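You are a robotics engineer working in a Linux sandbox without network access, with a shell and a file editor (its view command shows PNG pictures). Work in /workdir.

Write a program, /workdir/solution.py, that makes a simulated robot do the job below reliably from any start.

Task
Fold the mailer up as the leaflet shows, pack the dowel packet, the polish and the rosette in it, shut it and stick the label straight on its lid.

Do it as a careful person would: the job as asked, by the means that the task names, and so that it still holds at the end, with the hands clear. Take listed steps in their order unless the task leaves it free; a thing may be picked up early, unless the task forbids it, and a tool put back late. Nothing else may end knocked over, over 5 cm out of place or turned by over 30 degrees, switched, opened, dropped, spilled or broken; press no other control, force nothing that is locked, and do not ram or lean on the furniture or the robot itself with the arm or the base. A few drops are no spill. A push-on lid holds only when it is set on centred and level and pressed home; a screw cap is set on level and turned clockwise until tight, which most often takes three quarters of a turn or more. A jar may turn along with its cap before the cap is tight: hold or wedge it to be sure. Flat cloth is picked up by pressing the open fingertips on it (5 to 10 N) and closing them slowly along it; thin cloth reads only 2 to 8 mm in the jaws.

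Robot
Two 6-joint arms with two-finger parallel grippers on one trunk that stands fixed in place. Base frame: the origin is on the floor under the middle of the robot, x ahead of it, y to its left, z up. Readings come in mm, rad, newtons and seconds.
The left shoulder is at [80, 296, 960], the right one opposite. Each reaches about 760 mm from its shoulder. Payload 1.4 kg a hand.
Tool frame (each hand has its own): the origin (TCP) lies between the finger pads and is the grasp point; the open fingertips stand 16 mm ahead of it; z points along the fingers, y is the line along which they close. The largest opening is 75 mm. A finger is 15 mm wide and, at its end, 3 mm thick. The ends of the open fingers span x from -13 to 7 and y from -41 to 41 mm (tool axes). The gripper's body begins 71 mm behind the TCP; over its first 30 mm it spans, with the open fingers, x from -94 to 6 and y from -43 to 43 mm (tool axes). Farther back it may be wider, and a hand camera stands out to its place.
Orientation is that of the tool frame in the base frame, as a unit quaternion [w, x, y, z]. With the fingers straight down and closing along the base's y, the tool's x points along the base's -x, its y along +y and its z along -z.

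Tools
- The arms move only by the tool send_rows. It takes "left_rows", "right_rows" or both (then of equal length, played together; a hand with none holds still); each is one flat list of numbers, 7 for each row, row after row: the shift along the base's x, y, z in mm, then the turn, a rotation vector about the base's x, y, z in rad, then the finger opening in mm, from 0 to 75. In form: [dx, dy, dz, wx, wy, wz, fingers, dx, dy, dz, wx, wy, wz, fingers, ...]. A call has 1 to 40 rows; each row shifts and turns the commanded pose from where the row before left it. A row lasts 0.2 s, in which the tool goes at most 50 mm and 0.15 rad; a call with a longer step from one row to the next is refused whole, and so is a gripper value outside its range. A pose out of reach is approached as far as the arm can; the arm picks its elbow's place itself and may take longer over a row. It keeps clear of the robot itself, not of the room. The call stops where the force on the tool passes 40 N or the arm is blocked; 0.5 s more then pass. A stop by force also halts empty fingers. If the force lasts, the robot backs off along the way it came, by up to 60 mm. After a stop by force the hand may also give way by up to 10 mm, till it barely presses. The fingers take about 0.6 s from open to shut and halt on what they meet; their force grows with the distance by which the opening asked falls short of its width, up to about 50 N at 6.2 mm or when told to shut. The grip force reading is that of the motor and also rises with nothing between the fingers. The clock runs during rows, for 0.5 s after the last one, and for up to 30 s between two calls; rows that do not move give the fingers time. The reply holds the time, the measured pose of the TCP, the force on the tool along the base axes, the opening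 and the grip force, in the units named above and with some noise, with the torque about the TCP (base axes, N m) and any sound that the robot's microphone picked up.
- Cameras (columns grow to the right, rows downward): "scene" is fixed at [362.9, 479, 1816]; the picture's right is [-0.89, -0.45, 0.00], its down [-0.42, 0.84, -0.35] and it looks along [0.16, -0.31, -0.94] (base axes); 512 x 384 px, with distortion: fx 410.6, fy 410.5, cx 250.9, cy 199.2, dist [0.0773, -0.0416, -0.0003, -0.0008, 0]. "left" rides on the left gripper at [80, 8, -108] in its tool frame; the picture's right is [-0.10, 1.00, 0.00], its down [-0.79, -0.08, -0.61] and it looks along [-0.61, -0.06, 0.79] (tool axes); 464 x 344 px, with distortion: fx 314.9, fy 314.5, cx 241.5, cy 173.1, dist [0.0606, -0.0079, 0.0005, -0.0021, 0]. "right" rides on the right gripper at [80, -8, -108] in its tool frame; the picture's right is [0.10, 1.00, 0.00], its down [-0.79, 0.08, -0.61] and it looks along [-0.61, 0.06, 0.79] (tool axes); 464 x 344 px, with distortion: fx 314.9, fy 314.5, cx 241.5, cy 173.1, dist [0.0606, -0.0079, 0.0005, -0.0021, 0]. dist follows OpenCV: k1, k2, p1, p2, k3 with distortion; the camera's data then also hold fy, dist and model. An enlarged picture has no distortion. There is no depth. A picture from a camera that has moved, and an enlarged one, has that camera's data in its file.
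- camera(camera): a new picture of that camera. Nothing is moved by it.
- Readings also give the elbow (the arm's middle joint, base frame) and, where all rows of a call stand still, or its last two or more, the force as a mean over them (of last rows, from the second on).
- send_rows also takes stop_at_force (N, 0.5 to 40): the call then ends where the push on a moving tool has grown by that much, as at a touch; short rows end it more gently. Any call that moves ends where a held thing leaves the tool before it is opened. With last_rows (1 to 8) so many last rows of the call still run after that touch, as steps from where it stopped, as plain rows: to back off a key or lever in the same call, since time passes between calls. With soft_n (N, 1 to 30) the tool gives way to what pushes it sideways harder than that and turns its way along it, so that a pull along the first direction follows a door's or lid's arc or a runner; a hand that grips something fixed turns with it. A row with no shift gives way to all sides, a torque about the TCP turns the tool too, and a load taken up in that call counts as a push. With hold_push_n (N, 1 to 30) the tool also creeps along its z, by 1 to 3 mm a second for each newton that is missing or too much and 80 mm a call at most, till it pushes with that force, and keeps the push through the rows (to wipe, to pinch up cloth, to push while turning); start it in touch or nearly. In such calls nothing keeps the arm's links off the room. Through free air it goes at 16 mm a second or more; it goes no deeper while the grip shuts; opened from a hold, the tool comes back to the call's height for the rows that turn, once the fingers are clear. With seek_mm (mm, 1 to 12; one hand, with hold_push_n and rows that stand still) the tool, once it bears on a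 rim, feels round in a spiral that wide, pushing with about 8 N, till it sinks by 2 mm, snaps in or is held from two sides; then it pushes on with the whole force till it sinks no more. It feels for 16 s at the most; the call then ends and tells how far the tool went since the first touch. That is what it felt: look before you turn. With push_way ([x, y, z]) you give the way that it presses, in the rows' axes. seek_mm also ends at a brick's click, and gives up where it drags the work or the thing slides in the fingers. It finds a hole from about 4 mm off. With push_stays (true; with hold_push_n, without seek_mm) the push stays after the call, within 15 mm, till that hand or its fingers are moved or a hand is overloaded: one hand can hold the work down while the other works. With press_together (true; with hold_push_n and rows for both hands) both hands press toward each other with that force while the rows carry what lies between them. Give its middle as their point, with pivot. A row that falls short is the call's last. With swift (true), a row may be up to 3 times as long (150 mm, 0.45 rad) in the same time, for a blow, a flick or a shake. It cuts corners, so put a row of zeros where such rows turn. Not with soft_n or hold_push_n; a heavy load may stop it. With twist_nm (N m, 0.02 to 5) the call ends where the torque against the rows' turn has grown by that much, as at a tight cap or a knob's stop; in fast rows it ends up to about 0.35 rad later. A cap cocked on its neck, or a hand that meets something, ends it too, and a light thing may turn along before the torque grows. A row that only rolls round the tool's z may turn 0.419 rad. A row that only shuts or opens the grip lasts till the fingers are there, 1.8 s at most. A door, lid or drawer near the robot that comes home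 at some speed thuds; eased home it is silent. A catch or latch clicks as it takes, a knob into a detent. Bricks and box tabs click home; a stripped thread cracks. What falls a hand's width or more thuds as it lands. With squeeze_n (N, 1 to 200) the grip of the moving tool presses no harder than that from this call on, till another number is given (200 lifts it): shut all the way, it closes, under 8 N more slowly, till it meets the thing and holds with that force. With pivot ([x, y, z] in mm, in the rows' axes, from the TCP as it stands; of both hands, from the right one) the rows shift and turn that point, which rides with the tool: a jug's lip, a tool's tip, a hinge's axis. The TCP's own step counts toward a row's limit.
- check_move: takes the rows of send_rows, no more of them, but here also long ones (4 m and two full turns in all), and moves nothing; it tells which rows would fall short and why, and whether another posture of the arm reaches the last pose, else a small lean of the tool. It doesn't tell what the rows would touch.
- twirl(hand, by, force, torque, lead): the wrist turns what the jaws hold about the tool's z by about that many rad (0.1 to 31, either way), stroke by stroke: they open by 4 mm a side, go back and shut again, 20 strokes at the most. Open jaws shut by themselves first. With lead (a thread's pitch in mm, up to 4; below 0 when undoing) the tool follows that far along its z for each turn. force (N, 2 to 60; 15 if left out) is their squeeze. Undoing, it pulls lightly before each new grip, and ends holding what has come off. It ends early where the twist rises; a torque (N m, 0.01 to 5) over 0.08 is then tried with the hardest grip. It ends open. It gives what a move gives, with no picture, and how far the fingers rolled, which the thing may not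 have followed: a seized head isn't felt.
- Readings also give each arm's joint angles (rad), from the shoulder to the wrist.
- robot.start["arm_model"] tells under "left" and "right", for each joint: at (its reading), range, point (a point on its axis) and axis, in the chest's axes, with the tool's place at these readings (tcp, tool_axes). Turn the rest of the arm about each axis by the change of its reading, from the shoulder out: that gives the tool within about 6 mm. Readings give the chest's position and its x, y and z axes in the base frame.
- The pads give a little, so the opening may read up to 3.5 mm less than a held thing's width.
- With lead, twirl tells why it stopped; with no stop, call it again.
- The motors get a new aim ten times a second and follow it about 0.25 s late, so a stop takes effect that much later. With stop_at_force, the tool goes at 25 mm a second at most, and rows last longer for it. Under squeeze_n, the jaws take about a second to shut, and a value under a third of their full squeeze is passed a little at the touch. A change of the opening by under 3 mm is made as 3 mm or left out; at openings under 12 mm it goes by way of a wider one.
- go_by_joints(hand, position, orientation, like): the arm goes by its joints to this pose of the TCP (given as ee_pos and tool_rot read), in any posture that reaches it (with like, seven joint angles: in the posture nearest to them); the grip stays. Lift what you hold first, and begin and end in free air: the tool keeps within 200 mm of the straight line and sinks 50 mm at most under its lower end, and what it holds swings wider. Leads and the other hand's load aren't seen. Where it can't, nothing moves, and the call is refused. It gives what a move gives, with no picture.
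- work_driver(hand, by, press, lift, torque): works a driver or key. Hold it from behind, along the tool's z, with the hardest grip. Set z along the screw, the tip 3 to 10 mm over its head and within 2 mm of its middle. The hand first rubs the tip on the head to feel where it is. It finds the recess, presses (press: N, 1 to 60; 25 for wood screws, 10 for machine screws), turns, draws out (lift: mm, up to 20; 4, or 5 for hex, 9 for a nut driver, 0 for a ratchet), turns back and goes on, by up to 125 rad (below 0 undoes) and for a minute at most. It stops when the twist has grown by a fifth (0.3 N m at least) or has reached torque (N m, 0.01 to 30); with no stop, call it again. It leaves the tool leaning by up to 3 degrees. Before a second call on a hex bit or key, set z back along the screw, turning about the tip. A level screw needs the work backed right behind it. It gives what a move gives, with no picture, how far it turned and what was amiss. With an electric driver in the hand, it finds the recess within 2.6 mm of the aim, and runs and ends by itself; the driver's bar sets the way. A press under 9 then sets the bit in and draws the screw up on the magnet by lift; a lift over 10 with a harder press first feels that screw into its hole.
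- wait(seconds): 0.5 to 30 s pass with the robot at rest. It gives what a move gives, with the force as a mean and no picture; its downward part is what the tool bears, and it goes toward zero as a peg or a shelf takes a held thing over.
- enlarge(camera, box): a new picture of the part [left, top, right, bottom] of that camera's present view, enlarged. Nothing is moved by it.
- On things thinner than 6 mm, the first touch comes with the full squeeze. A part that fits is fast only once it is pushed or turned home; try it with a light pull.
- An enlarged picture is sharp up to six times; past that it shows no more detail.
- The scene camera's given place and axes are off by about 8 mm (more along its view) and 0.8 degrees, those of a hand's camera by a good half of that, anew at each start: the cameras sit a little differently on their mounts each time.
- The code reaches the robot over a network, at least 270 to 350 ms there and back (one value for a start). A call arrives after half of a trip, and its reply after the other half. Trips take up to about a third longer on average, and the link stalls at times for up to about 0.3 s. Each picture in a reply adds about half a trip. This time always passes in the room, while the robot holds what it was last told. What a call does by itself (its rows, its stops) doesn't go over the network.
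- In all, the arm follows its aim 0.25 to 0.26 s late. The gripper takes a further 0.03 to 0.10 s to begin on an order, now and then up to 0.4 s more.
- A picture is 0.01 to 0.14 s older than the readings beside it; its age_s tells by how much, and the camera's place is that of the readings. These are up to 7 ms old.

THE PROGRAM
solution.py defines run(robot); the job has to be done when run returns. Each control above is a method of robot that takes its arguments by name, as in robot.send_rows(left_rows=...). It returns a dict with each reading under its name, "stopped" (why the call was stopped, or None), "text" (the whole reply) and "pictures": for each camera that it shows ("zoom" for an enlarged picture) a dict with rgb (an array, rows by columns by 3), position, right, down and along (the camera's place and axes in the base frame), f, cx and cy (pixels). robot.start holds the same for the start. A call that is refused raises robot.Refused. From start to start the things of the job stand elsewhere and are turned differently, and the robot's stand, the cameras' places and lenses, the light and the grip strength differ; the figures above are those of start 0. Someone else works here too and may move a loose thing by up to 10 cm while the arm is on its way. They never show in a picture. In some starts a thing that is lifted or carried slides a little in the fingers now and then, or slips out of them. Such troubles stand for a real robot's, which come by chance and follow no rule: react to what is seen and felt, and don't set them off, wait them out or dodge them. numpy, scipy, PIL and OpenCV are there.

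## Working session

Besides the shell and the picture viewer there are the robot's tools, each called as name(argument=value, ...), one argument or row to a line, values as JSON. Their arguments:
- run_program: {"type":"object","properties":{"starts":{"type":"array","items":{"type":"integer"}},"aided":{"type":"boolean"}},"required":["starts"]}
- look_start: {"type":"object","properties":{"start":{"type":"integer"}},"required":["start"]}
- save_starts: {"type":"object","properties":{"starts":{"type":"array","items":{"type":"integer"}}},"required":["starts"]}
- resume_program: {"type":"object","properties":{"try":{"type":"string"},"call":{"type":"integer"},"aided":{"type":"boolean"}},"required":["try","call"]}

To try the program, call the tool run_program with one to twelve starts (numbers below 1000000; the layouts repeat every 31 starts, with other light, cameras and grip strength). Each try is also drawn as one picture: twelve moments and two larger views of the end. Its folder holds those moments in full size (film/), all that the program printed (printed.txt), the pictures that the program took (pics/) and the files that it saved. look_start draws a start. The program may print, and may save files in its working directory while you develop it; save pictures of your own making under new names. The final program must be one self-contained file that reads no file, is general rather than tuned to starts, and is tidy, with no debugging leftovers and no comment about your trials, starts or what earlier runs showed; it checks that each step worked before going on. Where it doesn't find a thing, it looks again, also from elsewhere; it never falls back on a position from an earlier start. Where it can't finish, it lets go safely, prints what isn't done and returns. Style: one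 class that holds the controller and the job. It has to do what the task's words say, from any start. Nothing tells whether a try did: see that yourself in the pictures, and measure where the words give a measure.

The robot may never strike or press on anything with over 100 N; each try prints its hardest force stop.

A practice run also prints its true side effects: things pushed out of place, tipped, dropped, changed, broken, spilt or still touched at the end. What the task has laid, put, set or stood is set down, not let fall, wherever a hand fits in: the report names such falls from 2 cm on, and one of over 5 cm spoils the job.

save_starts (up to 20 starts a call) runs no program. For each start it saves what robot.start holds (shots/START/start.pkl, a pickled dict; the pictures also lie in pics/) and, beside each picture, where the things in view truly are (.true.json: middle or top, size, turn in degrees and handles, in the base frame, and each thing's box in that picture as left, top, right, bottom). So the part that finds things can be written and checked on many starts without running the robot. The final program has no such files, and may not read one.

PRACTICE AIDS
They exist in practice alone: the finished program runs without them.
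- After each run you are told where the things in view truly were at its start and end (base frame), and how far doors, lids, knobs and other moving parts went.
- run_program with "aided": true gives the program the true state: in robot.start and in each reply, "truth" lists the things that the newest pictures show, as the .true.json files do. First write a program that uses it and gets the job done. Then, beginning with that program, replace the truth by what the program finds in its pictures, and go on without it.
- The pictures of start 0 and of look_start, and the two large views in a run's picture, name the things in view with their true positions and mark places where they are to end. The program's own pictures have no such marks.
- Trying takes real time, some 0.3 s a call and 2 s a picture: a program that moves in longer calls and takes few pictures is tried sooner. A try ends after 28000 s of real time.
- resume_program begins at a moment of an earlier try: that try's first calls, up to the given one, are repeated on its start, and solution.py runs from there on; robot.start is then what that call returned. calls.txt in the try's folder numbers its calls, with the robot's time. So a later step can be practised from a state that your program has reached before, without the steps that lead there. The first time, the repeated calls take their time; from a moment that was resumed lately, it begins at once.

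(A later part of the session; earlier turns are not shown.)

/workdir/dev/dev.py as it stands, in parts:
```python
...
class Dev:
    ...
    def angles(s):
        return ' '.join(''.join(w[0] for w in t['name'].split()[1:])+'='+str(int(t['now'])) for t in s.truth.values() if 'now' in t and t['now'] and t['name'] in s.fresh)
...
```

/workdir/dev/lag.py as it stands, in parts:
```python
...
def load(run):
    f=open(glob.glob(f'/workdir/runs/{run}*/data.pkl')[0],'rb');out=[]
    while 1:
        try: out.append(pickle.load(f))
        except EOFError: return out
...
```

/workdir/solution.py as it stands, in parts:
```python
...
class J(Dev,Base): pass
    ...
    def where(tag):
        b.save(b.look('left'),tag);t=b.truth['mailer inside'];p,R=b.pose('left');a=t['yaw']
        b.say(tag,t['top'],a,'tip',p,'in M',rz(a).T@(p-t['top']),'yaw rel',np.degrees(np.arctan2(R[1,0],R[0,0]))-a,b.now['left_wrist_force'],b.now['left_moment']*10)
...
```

View /workdir/pics/a.png

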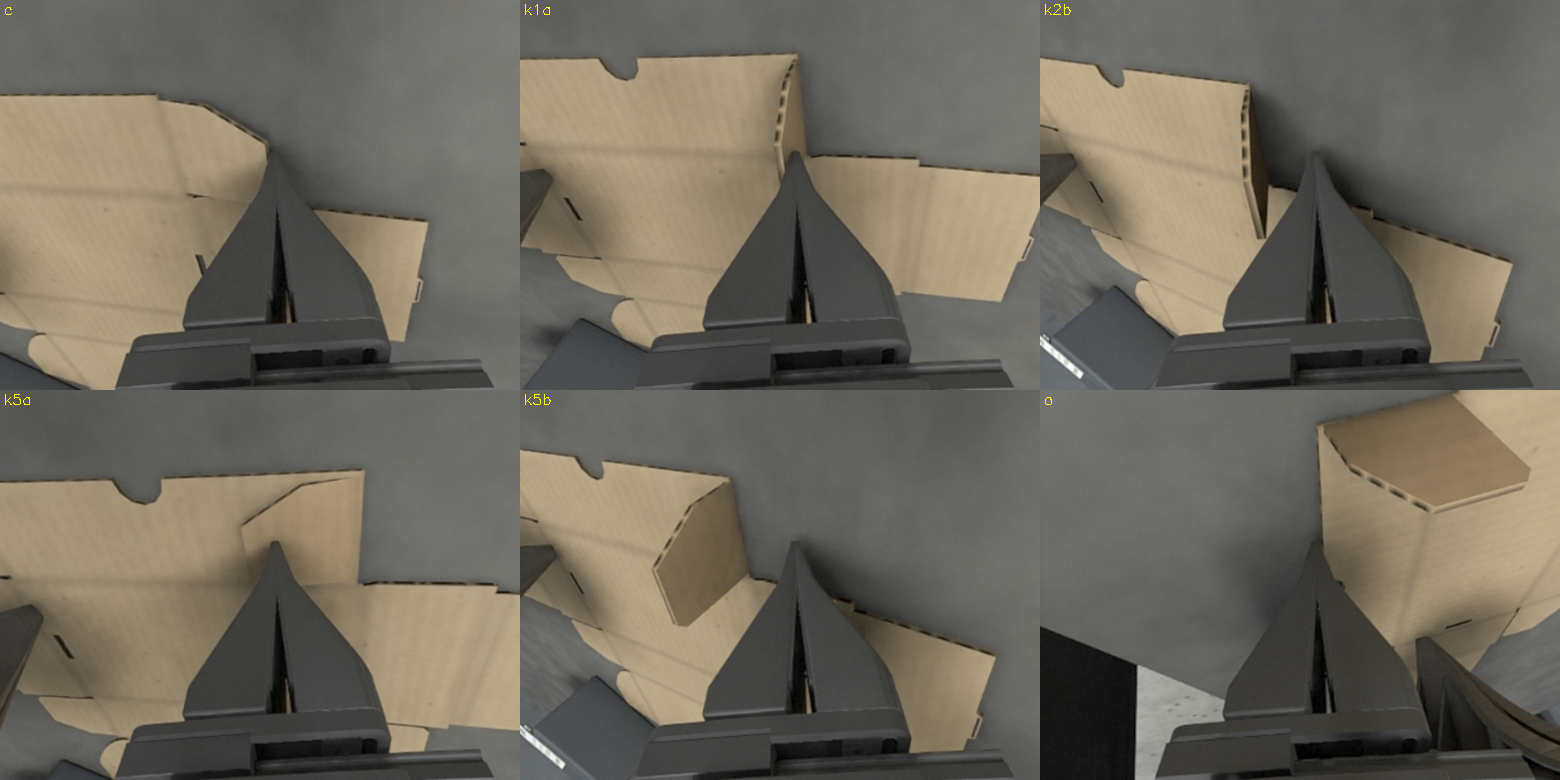

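View /workdir/runs/016_start20/film.png

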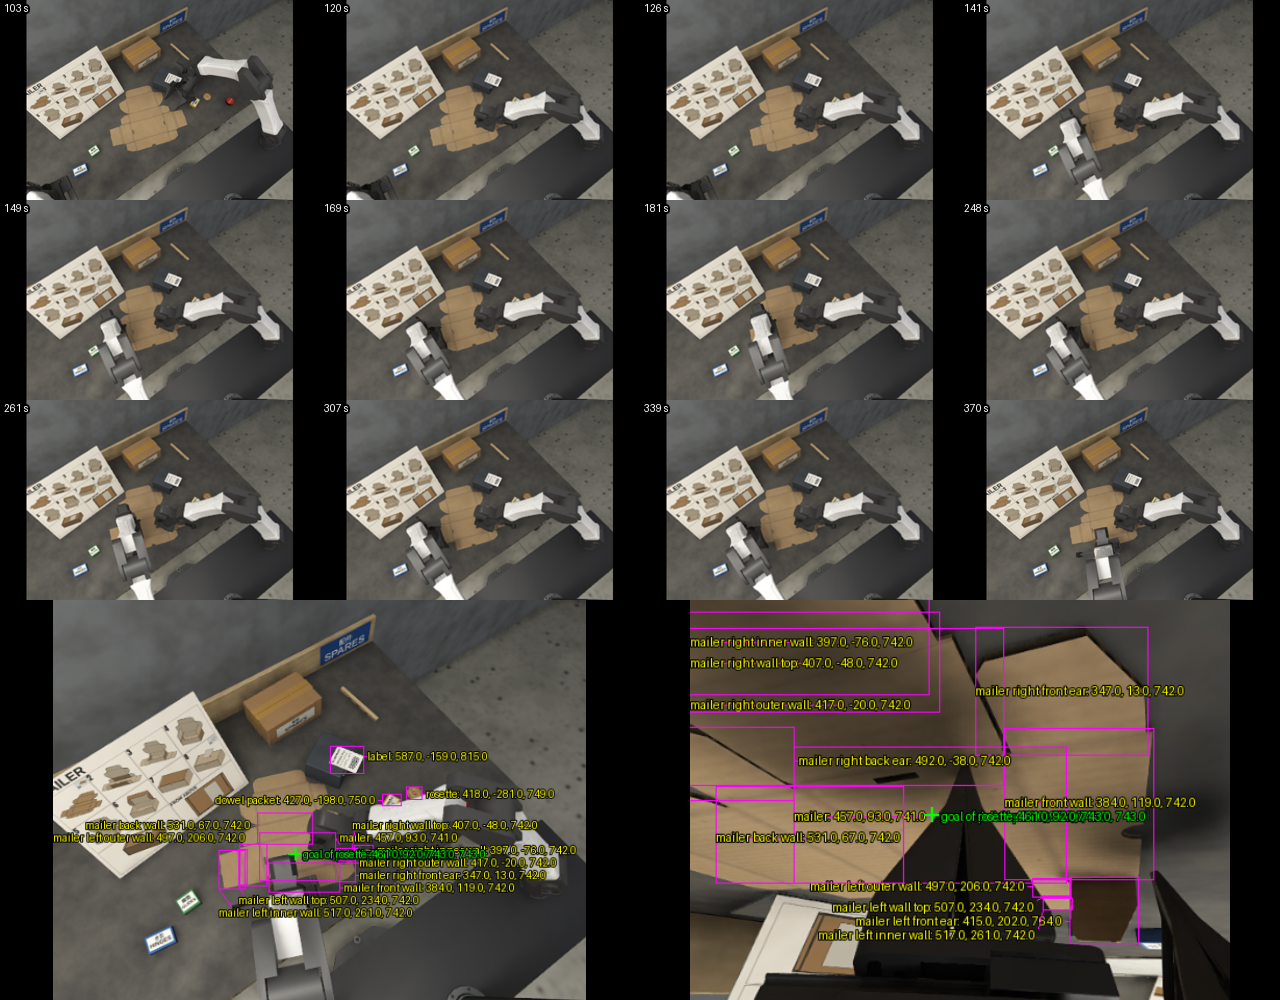

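```bash
mkdir -p /workdir/dev/src; cd /workdir/dev/src; cat > 10_head.py <<'E'
"""Fold a mailer from its flat blank, pack three things in it, shut it and label it.

Units are mm, N and degrees; joint angles are in rad. Poses are those of the true fingertips. The box's own frame
has its origin under the middle of the base, x to the right of the box, y toward the lid and z up.
"""
from itertools import product

import cv2
import numpy as np
from scipy.ndimage import map_coordinates
from scipy.optimize import least_squares
from scipy.spatial import cKDTree
from scipy.spatial.distance import cdist

TABLE = 740.0
CARD = 3.0
X, Y, Z = np.eye(3)
MIDDLE = np.array([450.0, 150.0, TABLE])

SIDES = {"left": -1, "right": 1}
OTHER = {"left": "right", "right": "left"}
JOINTS = [0, 1, 3, 4, 5, 6]
TIP = np.array([-1.0, 0.0, 16.0])
DOWN = np.diag([-1.0, 1.0, -1.0])
FRICTION = np.radians([0.33, 1.2, 0.9, 0.85, 0.75, 0.7])
DEADBAND = np.radians([0.05, 0.05, 0.07, 0.1, 0.1, 0.3])
PLAY = np.radians([0.2, 0.08, 0.05, 0.06, 0.1, 0.09])
STIFFNESS = np.array([80e3, 80e3, 80e3, 40e3, 40e3, 40e3])
# Spread of an arm's errors: joint zeros, foot shift and tilt, camera shift and turn, sag, link lengths.
ARM_ERRORS = np.r_[0.015, 0.03, 0.03, 0.04, 0.04, 0.05, [10.0] * 3, 0.006, 0.012, 0.005, [4.5] * 3, [0.007] * 3,
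                   0.002, 0.002, 0.01, [3.0] * 4]

# Balls that cover a hand, from the fingertips back: x, y, z from the tips, the finger they ride on, radius.
HAND = np.array([(x, s * y, z, s, r) for x, y, z, r in
                 [(0, 1, -5, 6), (-1, 2, -17, 7), (-13, 2, -20, 7), (-4, 5, -38, 10), (-24, 5, -40, 10),
                  (-7, 9, -60, 13), (-30, 9, -60, 13), (-50, 9, -66, 13),
                  (-10, 12, -80, 15), (-44, 12, -80, 15), (-78, 12, -82, 15)] for s in (-1, 1)]
                + [(x, y, -101, 0, 17) for x in (-9, -44, -78) for y in (-40, -14, 14, 40)]
                + [(-44, 0, -140, 0, 36), (-44, 0, -182, 0, 38), (8, 0, -135, 0, 14), (35, 0, -133, 0, 13),
                   (58, 0, -130, 0, 13), (84, 0, -127, 0, 26)], float)
FINGER_BALLS = 10
# Balls along the links: link, part of its length, radius.
ARM = [(2, 0.5, 40), (1, 1.0, 42), (1, 0.8, 38), (1, 0.6, 40), (1, 0.4, 44), (1, 0.2, 50), (1, 0.0, 52), (0, 0.6, 45)]
RADII = np.r_[HAND[:, 4], [r for _, _, r in ARM]]

# The blank's right half: parent, a point on the hinge, the way out from the hinge, outline.
HALF_BLANK = {
    "base": (None, (0, 0), (0, 1), [(0, -51.6), (93.2, -51.6), (93.2, 51.6), (0, 51.6)]),
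    "front wall": ("base", (0, -51.6), (0, -1),
                   [(0, -93), (5.2, -94.4), (9.1, -98.2), (10.5, -103.8), (89.7, -103.8), (89.7, -51.6), (0, -51.6)]),
    "back wall": ("base", (0, 51.6), (0, 1), [(0, 51.6), (89.7, 51.6), (89.7, 104.6), (0, 104.6)]),
    "lid": ("back wall", (0, 104.6), (0, 1), [(0, 104.6), (81.5, 104.6), (81.5, 204), (0, 204)]),
    "tuck": ("lid", (0, 204), (0, 1),
             [(0, 204), (77, 204), (77, 229.5), (75.6, 237), (70.7, 245.3), (63, 250.2), (55, 251.7), (0, 251.7)]),
    "front ear": ("front wall", (89.7, -72), (1, 0),
                  [(89.7, -101.8), (111, -100.4), (135.5, -85.8), (135.5, -58.3), (131.5, -54), (89.7, -54)]),
    "back ear": ("back wall", (89.7, 72), (1, 0),
                 [(89.7, 54.7), (131.5, 54.7), (135.7, 58.5), (135.7, 86), (111, 100.6), (89.7, 102.3)]),
    "wing": ("lid", (81.5, 162), (1, 0), [(81.5, 107), (88.5, 108.3), (96.5, 112), (104.5, 118.5), (112, 127.5),
                                          (125.4, 149.5), (125.4, 182.5), (81.5, 197.5)]),
    "outer wall": ("base", (93.2, 0), (1, 0),
                   [(93.2, -51.6), (100, -52.6), (146.2, -52.6), (146.2, 52.4), (100, 52.4), (93.2, 51.6)]),
    "wall top": ("outer wall", (146.2, 0), (1, 0), [(146.2, -48.8), (153.15, -48.4), (153.15, 48.4), (146.2, 48.8)]),
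    "inner wall": ("wall top", (153.15, 0), (1, 0), [(153.15, -48.4), (202, -45.7), (202, -9), (204.4, -8),
                                                     (204.4, 8), (202, 9), (202, 45.7), (153.15, 48.4)]),
}
SLOT = (83.6, 88.0, 10.7)


def vec(*a):
    return np.array(a, float)


def unit(v):
    return v / np.linalg.norm(v, axis=-1, keepdims=True)


def exp(v):
    return cv2.Rodrigues(np.asarray(v, float))[0]


def log(R):
    w = 0.5 * vec(R[2, 1] - R[1, 2], R[0, 2] - R[2, 0], R[1, 0] - R[0, 1])
    s, c = np.linalg.norm(w), 0.5 * (np.trace(R) - 1)
    if s < 1e-4:
        return w if c > 0 else cv2.Rodrigues(R)[0].ravel()
    return w * np.arctan2(s, c) / s


def turn(axis, degrees):
    return exp(np.asarray(axis) * np.radians(degrees))


def cos(degrees):
    return np.cos(np.radians(degrees))


def sin(degrees):
    return np.sin(np.radians(degrees))


def heading(v):
    return np.degrees(np.arctan2(v[1], v[0]))


def wrap(degrees, period=360):
    return (degrees + period / 2) % period - period / 2


def cross(a, b):
    return np.stack([a[..., 1] * b[..., 2] - a[..., 2] * b[..., 1], a[..., 2] * b[..., 0] - a[..., 0] * b[..., 2],
                     a[..., 0] * b[..., 1] - a[..., 1] * b[..., 0]], -1)


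def dot(a, b):
    return (a * b).sum(-1)


def tool_axes(along, across):
    """Axes of a hand whose fingers point one way and close as nearly as they can along another."""
    z = unit(np.asarray(along, float))
    y = unit(across - z * (z @ across))
    return np.array([cross(y, z), y, z]).T


def camera_axes(pic):
    u, _, vt = np.linalg.svd(np.array([pic["right"], pic["down"], pic["along"]], float).T)
    return u @ vt


def pixel(d, pic):
    """Pixels of points given in the camera's own axes."""
    z = np.maximum(d[..., 2], 1.0)
    x, y = d[..., 0] / z, d[..., 1] / z
    k = pic.get("dist", np.zeros(5))
    r2 = np.minimum(x * x + y * y, 2.0)
    m = 1 + k[0] * r2 + k[1] * r2 * r2
    return np.stack([pic["f"] * (x * m + 2 * k[2] * x * y + k[3] * (r2 + 2 * x * x)) + pic["cx"],
                     pic.get("fy", pic["f"]) * (y * m + k[2] * (r2 + 2 * y * y) + 2 * k[3] * x * y) + pic["cy"]], -1)


def project(points, pic):
    return pixel((points - pic["at"]) @ pic["R"], pic)


def rays(uv, pic):
    """Unit rays through pixels, in the base frame."""
    d = np.zeros(np.shape(uv)[:-1] + (3,)) + Z
    for _ in range(4):
        d[..., :2] += (uv - pixel(d, pic)) / pic["f"]
    return unit(d) @ pic["R"].T


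def sample(image, uv, outside=0.0):
    return map_coordinates(image, np.moveaxis(uv[..., ::-1], -1, 0), order=1, cval=outside)


def chroma(rgb):
    """How much redder than blue each pixel is, whatever its brightness."""
    f = cv2.GaussianBlur(rgb.astype(np.float32), (0, 0), 0.8)
    return (f[..., 0] - f[..., 2]) / (f.sum(2) + 20)


def disc(radius):
    return cv2.getStructuringElement(cv2.MORPH_ELLIPSE, (2 * radius + 1,) * 2)


def blank_panels():
    """Each panel's hinge, its map (4 pixels a mm), and points over its face and along its rim."""
    panels = {}
    for part, (parent, hinge, way, outline) in HALF_BLANK.items():
        outline = np.array(outline, float)
        if way[0] == 0:
            layouts = [(part, parent, 1, np.r_[outline, outline[::-1] * [-1, 1]])]
        else:
            layouts = [(f"{side} {part}", parent if parent in panels else f"{side} {parent}", s, outline[::s] * [s, 1])
                       for side, s in SIDES.items()]
        for name, mother, s, polygon in layouts:
            polygon = polygon[(polygon[:, 0] != 0) | (part == "front wall") & (polygon[:, 1] < -60)]
            loops = [polygon] + [vec((a, -SLOT[2]), (a, SLOT[2]), (b, SLOT[2]), (b, -SLOT[2]))
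                                 for a, b in (SLOT[:2], (-SLOT[1], -SLOT[0])) if part == "base"]
            rim, normals = [], []
            for loop in loops:
                for a, b in zip(loop, np.roll(loop, -1, 0)):
                    length = np.linalg.norm(b - a)
                    count = int((length - 1) / 4)
                    for u in (np.arange(count) + 0.5) / max(count, 1):
                        rim.append([*(a + (b - a) * (1.5 + u * (length - 3)) / length), CARD / 2])
                        normals.append([(b - a)[1] / length, (a - b)[0] / length, 0])
            corner = polygon.min(0) - 1
            image = np.zeros((4 * (np.ptp(polygon, axis=0) + 2)).astype(int)[::-1], np.uint8)
            cv2.fillPoly(image, [np.round(4 * (loop - corner)).astype(np.int32) for loop in loops], 1)
            face = np.argwhere(image[14::28, 14::28])[:, ::-1] * 7 + 3.5 + corner
            out = vec(s * way[0], way[1], 0)
            panels[name] = dict(parent=mother, hinge=vec(s * hinge[0], hinge[1], CARD / 2), out=out, axis=cross(out, Z),
                                corner=corner, map=image, rim=np.array(rim), normals=np.array(normals),
                                points=np.r_[rim, np.c_[face, np.full(len(face), CARD / 2)]],
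                                chain=[name] + (panels[mother]["chain"] if mother else []))
            panels[name]["length"] = np.percentile((panels[name]["rim"] - panels[name]["hinge"]) @ out, 90)
    return panels


PANELS = blank_panels()
NAMES = list(PANELS)


def panel_frames(angles):
    """For each panel, the turn and shift that take it from the flat blank to its folded place."""
    frames = {"base": (np.eye(3), np.zeros(3))}
    for name in NAMES[1:]:
        panel = PANELS[name]
        R, t = frames[panel["parent"]]
        folded = R @ turn(panel["axis"], angles[name])
        frames[name] = folded, t + (R - folded) @ panel["hinge"]
    return frames


def card_points(angles):
    return np.concatenate([PANELS[name]["points"] @ R.T + t for name, (R, t) in panel_frames(angles).items()])


def cast(origin, directions, frames):
    """The panel that each ray meets first (-1 for none), and how far off."""
    first, distance = np.full(len(directions), -1), np.full(len(directions), 1e5)
    for index, (name, (R, t)) in enumerate(frames.items()):
        panel, o, d = PANELS[name], (origin - t) @ R, directions @ R
        far = ((CARD if o[2] > CARD / 2 else 0) - o[2]) / np.where(d[:, 2] == 0, 1e-9, d[:, 2])
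        size = np.array(panel["map"].shape[::-1])
        u, v = np.clip(4 * (o[:2] + far[:, None] * d[:, :2] - panel["corner"]) + 0.5, 0, size - 1).astype(int).T
        hit = (panel["map"][v, u] > 0) & (far > 0) & (far < distance)
        first[hit], distance[hit] = index, far[hit]
    return first, distance


def box_frame(place):
    return turn(Z, place[2]), vec(place[0], place[1], TABLE)


class Failure(Exception):
    """A step that could not be done."""


E
cat > 20_arm.py <<'E'
class MailerJob:
    """The controller of both arms, and the job."""

    def __init__(self, robot):
        self.robot = robot
        self.now = robot.start
        self.lens = robot.start["pictures"]
        self.rng = np.random.default_rng(0)
        self.chain, self.mount, self.fix, self.apex = {}, {}, {}, {}
        self.aim, self.command, self.band, self.way, self.grip = {}, {}, {}, {}, {}
        self.scene_fix = np.zeros(6)
        self.sightings, self.places = [], []
        self.place, self.angles = None, dict.fromkeys(NAMES[1:], 0.0)
        self.edge, self.clutter, self.feeder, self.things = 0.0, np.zeros((0, 3)), None, {}
        for hand in SIDES:
            self.chain[hand] = self.read_chain(robot.start["arm_model"][hand])
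            self.fix[hand] = np.zeros(len(ARM_ERRORS))
            self.chain[hand]["zero"] += self.chain[hand]["at"] - self.solve(hand, *self.true_pose(
                hand, self.chain[hand]["at"])[:2])[0]
            self.aim[hand], self.command[hand] = self.joints(hand), self.joints(hand)
            self.band[hand], self.way[hand] = np.array([-FRICTION, FRICTION]), np.zeros(6)
            self.grip[hand] = 75.0
            p, R = self.forward(hand, self.aim[hand])[:2]
            self.mount[hand] = R.T @ (self.lens[hand]["position"] - p), R.T @ camera_axes(self.lens[hand])

    # ---------------------------------------------------------------- kinematics

    def read_chain(self, model):
        lift = vec(*self.now["chest position"]).round(-1)
        axes, points = unit(np.array(model["axis"], float)[JOINTS]), np.array(model["point"])[JOINTS] + lift
        u, _, vt = np.linalg.svd(np.array(model["tool_axes"], float).T)
        tcp, wrist = np.array(model["tcp"]) + lift, points[4] + axes[4] * dot(points[5] - points[4], axes[4])
        foot = vec(*points[0, :2], points[1, 2])
        return dict(at=np.array(model["at"])[JOINTS], range=np.array(model["range"])[JOINTS], point=points, axis=axes,
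                    tcp=tcp, R=u @ vt, foot=foot, hand=(tcp - wrist) @ u @ vt + TIP, zero=np.zeros(6),
                    bones=np.linalg.norm(np.diff([foot, *points[1:4], wrist], axis=0), axis=1))

    def forward(self, hand, q):
        """TCP pose by the motors' model, with the joints' points and axes."""
        c = self.chain[hand]
        R, t, points, axes = np.eye(3), np.zeros(3), [], []
        for point, axis, angle in zip(c["point"], c["axis"], q - c["at"]):
            points.append(R @ point + t)
            axes.append(R @ axis)
            R = R @ exp(axis * angle)
            t = points[-1] - R @ point
        return R @ c["tcp"] + t, R @ c["R"], np.array(points), np.array(axes)

    def true_pose(self, hand, q, fix=None):
        """Fingertip pose with the calibration applied, and its Jacobian."""
        fix = self.fix[hand] if fix is None else fix
        p, R, points, axes = self.forward(hand, q + fix[:6])
        lever = p + R @ vec(-40, 0, -120) - points[1:4]
        sag = fix[18:21] * (lever[:, 0] * axes[1:4, 1] - lever[:, 1] * axes[1:4, 0]) / 100
        move = sag @ cross(axes[1:4], p - points[1:4]) + fix[21:25] @ unit(np.diff(points[:5], axis=0))
        tilt = exp(fix[9:12])
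        R = tilt @ exp(sag @ axes[1:4]) @ R
        tip = tilt @ (p + move - MIDDLE) + MIDDLE + fix[6:9] + R @ TIP
        return tip, R, np.vstack([cross(axes, p + R @ TIP - points).T, axes.T])

    def solve(self, hand, tips, Rs):
        """Rough joint angles for many poses at once, and how far they keep from the joints' limits."""
        c, fix = self.chain[hand], self.fix[hand]
        tilt, (offset, upper, fore, knuckle) = exp(fix[9:12]), c["bones"] + fix[21:25]
        Rs = tilt.T @ Rs
        w = (tips - MIDDLE - fix[6:9]) @ tilt + MIDDLE - Rs @ c["hand"] - c["foot"]
        out = unit(w * [1, 1, 0])
        side, z = cross(Z, out), Rs[..., 2]
        pitch = np.arctan2(dot(z, out), z[..., 2]) % (2 * np.pi)
        r, h = dot(w, out) - offset - knuckle * np.sin(pitch), w[..., 2] - knuckle * np.cos(pitch)
        bend = np.arccos(np.clip((r * r + h * h - upper ** 2 - fore ** 2) / (2 * upper * fore), -1, 1))
        lean = np.arctan2(r, h) - np.arctan2(fore * np.sin(bend), upper + fore * np.cos(bend))
        q = np.stack([-np.arctan2(out[..., 1], out[..., 0]), lean, bend, pitch - lean - bend,
                      np.arcsin(np.clip(dot(z, side), -1, 1)),
                      np.arctan2(-dot(Rs[..., 0], side), dot(Rs[..., 1], side))], -1) + c["zero"] - fix[:6]
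        low, high = c["range"].T
        return q, np.minimum(np.minimum(q - low, high - q).min(-1), bend - 0.3)

    def balls(self, hand, q, opening):
        """Centres of the balls that cover an arm, for many joint angles at once."""
        c, fix = self.chain[hand], self.fix[hand]
        a = np.moveaxis(q + fix[:6] - c["zero"], -1, 0)[..., None]
        out = X * np.cos(a[0]) - Y * np.sin(a[0])
        side = cross(Z, out)
        bones = c["bones"] + fix[21:25]
        points = [c["foot"] + bones[0] * out]
        for length, pitch in zip(bones[1:], np.cumsum(a[1:4], 0)):
            along = out * np.sin(pitch) + Z * np.cos(pitch)
            points.append(points[-1] + length * along)
        z, y = along * np.cos(a[4]) + side * np.sin(a[4]), side * np.cos(a[4]) - along * np.sin(a[4])
        y = y * np.cos(a[5]) + cross(y, z) * np.sin(a[5])
        local = HAND[:, :3] + c["hand"] + np.multiply.outer(opening, HAND[:, 3])[..., None] * Y / 2
        centres = np.concatenate([points[3][..., None, :] + local @ np.stack([cross(y, z), y, z], -2),
                                  np.stack([points[i] + u * (points[i + 1] - points[i]) for i, u, _ in ARM], -2)], -2)
        return (centres - MIDDLE) @ exp(fix[9:12]).T + MIDDLE + fix[6:9]

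    def inverse(self, hand, tip, R, q=None):
        """Joint angles for a true fingertip pose."""
        weight = vec(1, 1, 1, 120, 120, 120)
        low, high = self.chain[hand]["range"].T + [[0.03], [-0.03]]
        low[2] += 0.25
        q = np.clip(self.solve(hand, tip, R)[0] if q is None else q, low, high)
        for _ in range(30):
            p1, R1, J = self.true_pose(hand, q)
            e = np.r_[tip - p1, log(R @ R1.T)] * weight
            if np.linalg.norm(e) < 0.05:
                break
            J = J * weight[:, None]
            step = np.linalg.solve(J.T @ J + 10 * np.eye(6), J.T @ e)
            q = np.clip(q + step * min(1.0, 0.4 / np.abs(step).max()), low, high)
        if np.linalg.norm(e) > 5:
            raise Failure(f"the {hand} hand cannot reach {np.round(tip)}")
        return q

    def joints(self, hand):
        """The motors' angles, steadied with the reading of the TCP."""
        q = np.array(self.now[hand + "_joint angles"], float)[JOINTS]
        p, _, points, axes = self.forward(hand, q)
        J = cross(axes, p - points).T
        return q + J.T @ np.linalg.solve(J @ J.T + 200 ** 2 * np.eye(3), self.now[hand + "_ee_pos"] - p)

    def links(self, hand):
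        return self.joints(hand) - PLAY * self.way[hand]

    def pose(self, hand):
        return self.true_pose(hand, self.links(hand))[:2]

    def goal(self, hand):
        return self.true_pose(hand, self.aim[hand])[:2]

    def force(self, hand):
        return np.array(self.now[hand + "_wrist_force"], float)

    def width(self, hand):
        return self.now[hand + "_gripper_width"]

    # ---------------------------------------------------------------- motion

    def call(self, name, **args):
        reply = getattr(self.robot, name)(**args)
        if "left_ee_pos" in reply:
            self.now = reply
        return reply

    def play(self, plans, **options):
        """Send lists of (commanded joint angles, opening), one list for each hand."""
        count = max(len(plan) for plan in plans.values())
        for first in range(0, count, 40):
            args = {}
            for hand, plan in plans.items():
                rows = []
                p0, R0 = self.forward(hand, self.command[hand])[:2]
                for i in range(first, min(count, first + 40)):
                    self.command[hand], self.grip[hand] = plan[min(i, len(plan) - 1)]
                    p1, R1 = self.forward(hand, self.command[hand])[:2]
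                    rows += [*(p1 - p0), *log(R1 @ R0.T), self.grip[hand]]
                    p0, R0 = p1, R1
                args[hand + "_rows"] = [float(v) for v in rows]
            reply = self.call("send_rows", **args, **options)
            if reply["stopped"]:
                for hand in plans:
                    self.command[hand], self.aim[hand] = self.joints(hand), self.links(hand)
                break
        return reply

    def track(self, hand, path):
        """Commands that take the joints along (angles, opening, force), ahead of their friction."""
        plan, last, (low, high) = [], self.command[hand], self.band[hand]
        at = self.links(hand)
        lead = np.clip(last - at, low - PLAY, high + PLAY)
        for q, grip, force in path:
            moves = np.abs(q - at) > DEADBAND
            self.way[hand] = np.where(moves, np.sign(q - at), self.way[hand])
            lead = np.where(moves, np.where(q > at, high + PLAY, low - PLAY), lead)
            at = np.where(moves, q, at)
            steps = [at + lead]
            if force is not None:
                give = self.true_pose(hand, q)[2][:3].T @ force / STIFFNESS
                hold = (high + low) / 2 + (high - low) / 2 * np.tanh(give / 0.005)
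                steps = [q + give + np.where(np.abs(q - self.aim[hand]) > 4e-4, lead, hold)]
            if not plan and np.abs(steps[0] - q + self.aim[hand] - last).max() > 0.01:
                steps.insert(0, steps[0] - q + self.aim[hand])
            for step in steps:
                (p0, R0), (p1, R1) = self.forward(hand, last)[:2], self.forward(hand, step)[:2]
                n = int(max(np.linalg.norm(p1 - p0) / 46, np.linalg.norm(log(R1 @ R0.T)) / 0.135)) + 1
                plan += [(last + (step - last) * (i + 1) / n, grip) for i in range(n)]
                last = step
            self.aim[hand] = q
        return plan

    def learn_friction(self, hand, before):
        """After a move through free air, the joints' lags show their friction here."""
        q = self.joints(hand)
        lag = self.command[hand] - q
        for edge, s in zip(self.band[hand], (-1, 1)):
            shown = (self.way[hand] == s) & ((np.abs(q - before) > 0.002) | (s * lag > s * edge))
            edge[shown] = s * np.clip(s * lag, 0.4 * FRICTION, 1.7 * FRICTION)[shown]

    def trace(self, hand, stops, step):
        """Joint path along straight lines through stops of (tip, axes, opening, force); None keeps a value."""
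        q, grip, path = self.aim[hand], self.grip[hand], []
        p0, R0 = self.goal(hand)
        for stop in stops:
            p1, R1, opening, force = (*stop, None, None, None)[:4]
            p1, R1 = p0 if p1 is None else p1, R0 if R1 is None else R1
            start, grip = grip, grip if opening is None else float(opening)
            spin = log(R1 @ R0.T)
            n = int(max(np.linalg.norm(p1 - p0) / step, np.linalg.norm(spin) / min(0.12, step / 100),
                        abs(grip - start) / (2 * step))) + 1
            for u in (np.arange(n) + 1) / n:
                q = self.inverse(hand, p0 + (p1 - p0) * u, exp(spin * u) @ R0, q)
                path.append((q, start + (grip - start) * u, force))
            p0, R0 = p1, R1
        return path

    def move(self, hand, *stops, step=15.0, exact=None, rest=0, **options):
        return self.move_both({hand: stops}, step, exact, rest, **options)

    def move_both(self, stops, step=15.0, exact=None, rest=0, **options):
        """With exact (mm), the move ends in free air and is repeated till the tips are that near their goal."""
        before = {hand: self.joints(hand) for hand in stops}
        paths = {hand: self.trace(hand, way, step) for hand, way in stops.items()}
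        plans = {hand: self.track(hand, path) for hand, path in paths.items()}
        reply = self.play({hand: plan + plan[-1:] * (3 if exact else rest) for hand, plan in plans.items()}, **options)
        for again in (True, True, True, False) if exact and not reply["stopped"] else ():
            plans = {}
            for hand in before:
                self.learn_friction(hand, before[hand])
                (p, R), (goal, axes) = self.pose(hand), self.goal(hand)
                if again and np.linalg.norm(np.r_[p - goal, 50 * log(R @ axes.T)]) > exact:
                    plan = self.track(hand, [(self.aim[hand], self.grip[hand], None)])
                    plans[hand] = plan + plan[-1:] * 2
            before = {hand: self.joints(hand) for hand in plans}
            if plans:
                self.play(plans)
        return reply

    def obstacles(self):
        """Points on everything that stands on the table, but for the mailer."""
        groups = [self.clutter] + [thing["points"] for thing in self.things.values()]
        return np.concatenate(groups + ([self.feeder] if self.feeder is not None else []) + [[2000 * X]])

    def gaps(self, balls, room, card=None, place=None, other=None):
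        """Each ball's distance from the table, the room's points, the card's points and the other arm's balls."""
        gap = np.minimum(np.hypot(np.maximum(balls[..., 2] - TABLE, 0), np.maximum(self.edge - balls[..., 0], 0)),
                         room.query(balls, distance_upper_bound=120)[0])
        if card is not None:
            M, origin = box_frame(place)
            gap = np.minimum(gap, card.query((balls - origin) @ M, distance_upper_bound=120)[0] - CARD / 2)
        if other is not None:
            gap = np.minimum(gap, (cdist(balls.reshape(-1, 3), other) - RADII).min(1).reshape(gap.shape))
        return gap - RADII

    def surroundings(self, hand):
        other = self.balls(OTHER[hand], self.links(OTHER[hand]), self.width(OTHER[hand]))
        card = None if self.place is None else cKDTree(card_points(self.angles))
        return cKDTree(self.obstacles()), card, self.place, other

    def travel(self, hand, goal, opening=None, load=0.0):
        """Go by the joints, round whatever is in the way; a load reaches that far round the fingertips."""
        start, around = self.aim[hand], self.surroundings(hand)
        opening = self.grip[hand] if opening is None else opening
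        extra = load * (np.arange(len(RADII)) < 2)

        def spare(q):
            return np.minimum(*(self.gaps(self.balls(hand, q, w), *around) for w in (opening, self.grip[hand]))) - extra

        def line(a, b, step):
            n = int(np.abs((b - a) * [1.3, 1.3, 1.1, 0.8, 0.8, 0.6]).max() / step) + 1
            return a + (b - a) * (np.arange(n)[:, None] + 1) / n

        def clear(route):
            q = np.concatenate([line(a, b, 0.035) for a, b in zip(route, route[1:])])
            needs = [np.minimum(spare(end) - 1 + 40 * np.abs(q - end).max(1)[:, None], 25) for end in (start, goal)]
            return (spare(q) > np.minimum(*needs)).all()

        def raised(q, amount):
            return np.clip(q + amount * (vec(0, -0.4, 0, 0.25, 0, 0) + self.rng.normal(0, 0.18, 6)), low, high)

        low, high = self.chain[hand]["range"].T + [[0.1], [-0.1]]
        low[2] += 0.45
        routes = [[start, goal]]
        for amount in np.linspace(0.3, 2.5, 120):
            routes += [[start, raised((start + goal) / 2, amount), goal],
                       [start, raised(start, amount / 2), raised(goal, amount / 2), goal]]
        route = next((route for route in routes if clear(route)), None)
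        if route is None:
            raise Failure(f"the {hand} arm finds no free way")
        path = [(q, opening, None) for a, b in zip(route, route[1:]) for q in line(a, b, 0.075)]
        plan = self.track(hand, path)
        if self.play({hand: plan + plan[-1:]})["stopped"]:
            raise Failure(f"the {hand} arm met something on its way")

    def go(self, hand, tip, R, opening=None, load=0.0):
        self.travel(hand, self.inverse(hand, tip, R), opening, load)

    def park(self, *hands):
        for hand in hands:
            out = vec(0.45, -0.9 * SIDES[hand], 0)
            self.go(hand, self.chain[hand]["foot"] + 270 * out, turn(Z, heading(out)) @ DOWN)

E
cd /workdir; cat > dev/build.sh <<'E'
#!/bin/sh
cat /workdir/dev/src/*.py > /workdir/dev/job.py
E
chmod +x dev/build.sh; dev/build.sh; python3 - <<'E'
import sys,pickle,time;sys.path.insert(0,'dev')
from job import *
np.set_printoptions(precision=2,suppress=True,linewidth=200)
for n,p in PANELS.items(): print(n,p['parent'],len(p['rim']),len(p['points']),round(p['length'],1), np.mean(dot(p['normals'],p['rim']-p['points'].mean(0))>0).round(2))
for s in (20,5):
  class R: start=pickle.load(open(f'shots/{s}/start.pkl','rb'))
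  b=MailerJob(R)
  for h in SIDES:
    print(b.chain[h]['zero'],b.chain[h]['bones'],b.chain[h]['hand'])
    for k in range(3):
        q=b.chain[h]['at']+np.random.uniform(-.5,.5,6)
        p,R_,_=b.true_pose(h,q);q2,m=b.solve(h,p,R_);B=b.balls(h,q,20.)
        print(np.degrees(q2-q),m,(B[1]-p)@R_,(B[39]-p)@R_)
E
```

```text
base None 162 564 51.6 0.94
front wall base 112 316 52.2 0.98
back wall base 112 320 53.0 1.0
lid back wall 128 450 99.4 1.0
tuck lid 89 239 47.7 1.0
left front ear front wall 39 83 45.8 1.0
right front ear front wall 39 82 45.8 1.0
left back ear back wall 39 83 46.0 1.0
right back ear back wall 39 83 46.0 1.0
left wing lid 53 109 43.9 1.0
right wing lid 53 115 43.9 1.0
left outer wall base 75 195 53.0 1.0
right outer wall base 75 195 53.0 1.0
left wall top left outer wall 49 63 7.0 1.0
right wall top right outer wall 49 63 7.0 1.0
left inner wall left wall top 64 161 48.8 1.0
right inner wall right wall top 64 162 48.8 1.0
[ 0.    0.    0.24 -0.24  1.57 -0.  ] [ 20.01 263.97 252.25  73.95] [ 42.98  -0.04 182.37]
[-0. -0.  0. -0. -0. -0.] 0.2557555320111411 [ 0. 11. -5.] [  84.01    0.   -127.  ]
[-0.  0.  0.  0.  0. -0.] -0.017410384264285206 [ 0.   10.99 -5.  ] [  84.   -0. -127.]
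[-0. -0.  0.  0.  0. -0.] 0.2388910593330793 [ 0.01 10.99 -5.  ] [  84.   -0. -127.]
[ 0.45 -0.    0.24 -0.24  1.56  0.43] [ 19.99 263.99 252.27  73.99] [ 43.02   0.08 182.34]
[-31.73  -0.     0.01  -0.    19.52 -32.32] 0.42140736482326946 [ -61.29 -232.24  -74.15] [  39.51 -180.9  -170.4 ]
[29.15  0.01 -0.02  0.01 25.85 51.85] 0.7550649788772208 [-33.29 192.5   -3.57] [  39.89  235.74 -125.37]
[-51.36  -0.01   0.01  -0.   -50.32 -47.42] 0.42715432191395153 [-11.93 -46.45   7.72] [  54.12 -170.13  -41.28]
[-0.   -0.    0.24 -0.24  1.57 -0.  ] [ 20.03 264.   252.22  74.03] [ 43.03   0.08 182.29]
[ 0. -0.  0. -0. -0.  0.] 0.2454461442863698 [-0.01 11.   -5.01] [  83.99    0.   -127.01]
[ 0. -0.  0.  0. -0.  0.] 0.10751183974315603 [-0.01 11.01 -5.01] [  83.99    0.01 -127.  ]
[-0.  0. -0.  0.  0. -0.] 0.3392260969410603 [ 0.01 11.01 -5.  ] [  84.01    0.   -127.  ]
[ 1.05  0.    0.24 -0.24  1.59  1.02] [ 19.98 264.04 252.27  74.01] [ 42.96  -0.   182.24]
[41.43  0.   -0.01  0.   35.13  4.73] -0.2918658088185775 [ 3.9   2.82 32.79] [143.84  48.8   13.75]
[-50.72  -0.01   0.01  -0.     2.11  53.06] -0.029472624006783743 [  19.69 -193.04  -50.12] [   7.74  -57.62 -109.95]
[51.72 -0.   -0.    0.   33.37 26.21] -0.2956699118665158 [76.87 86.89 88.9 ] [214.37 119.18  42.95]
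```

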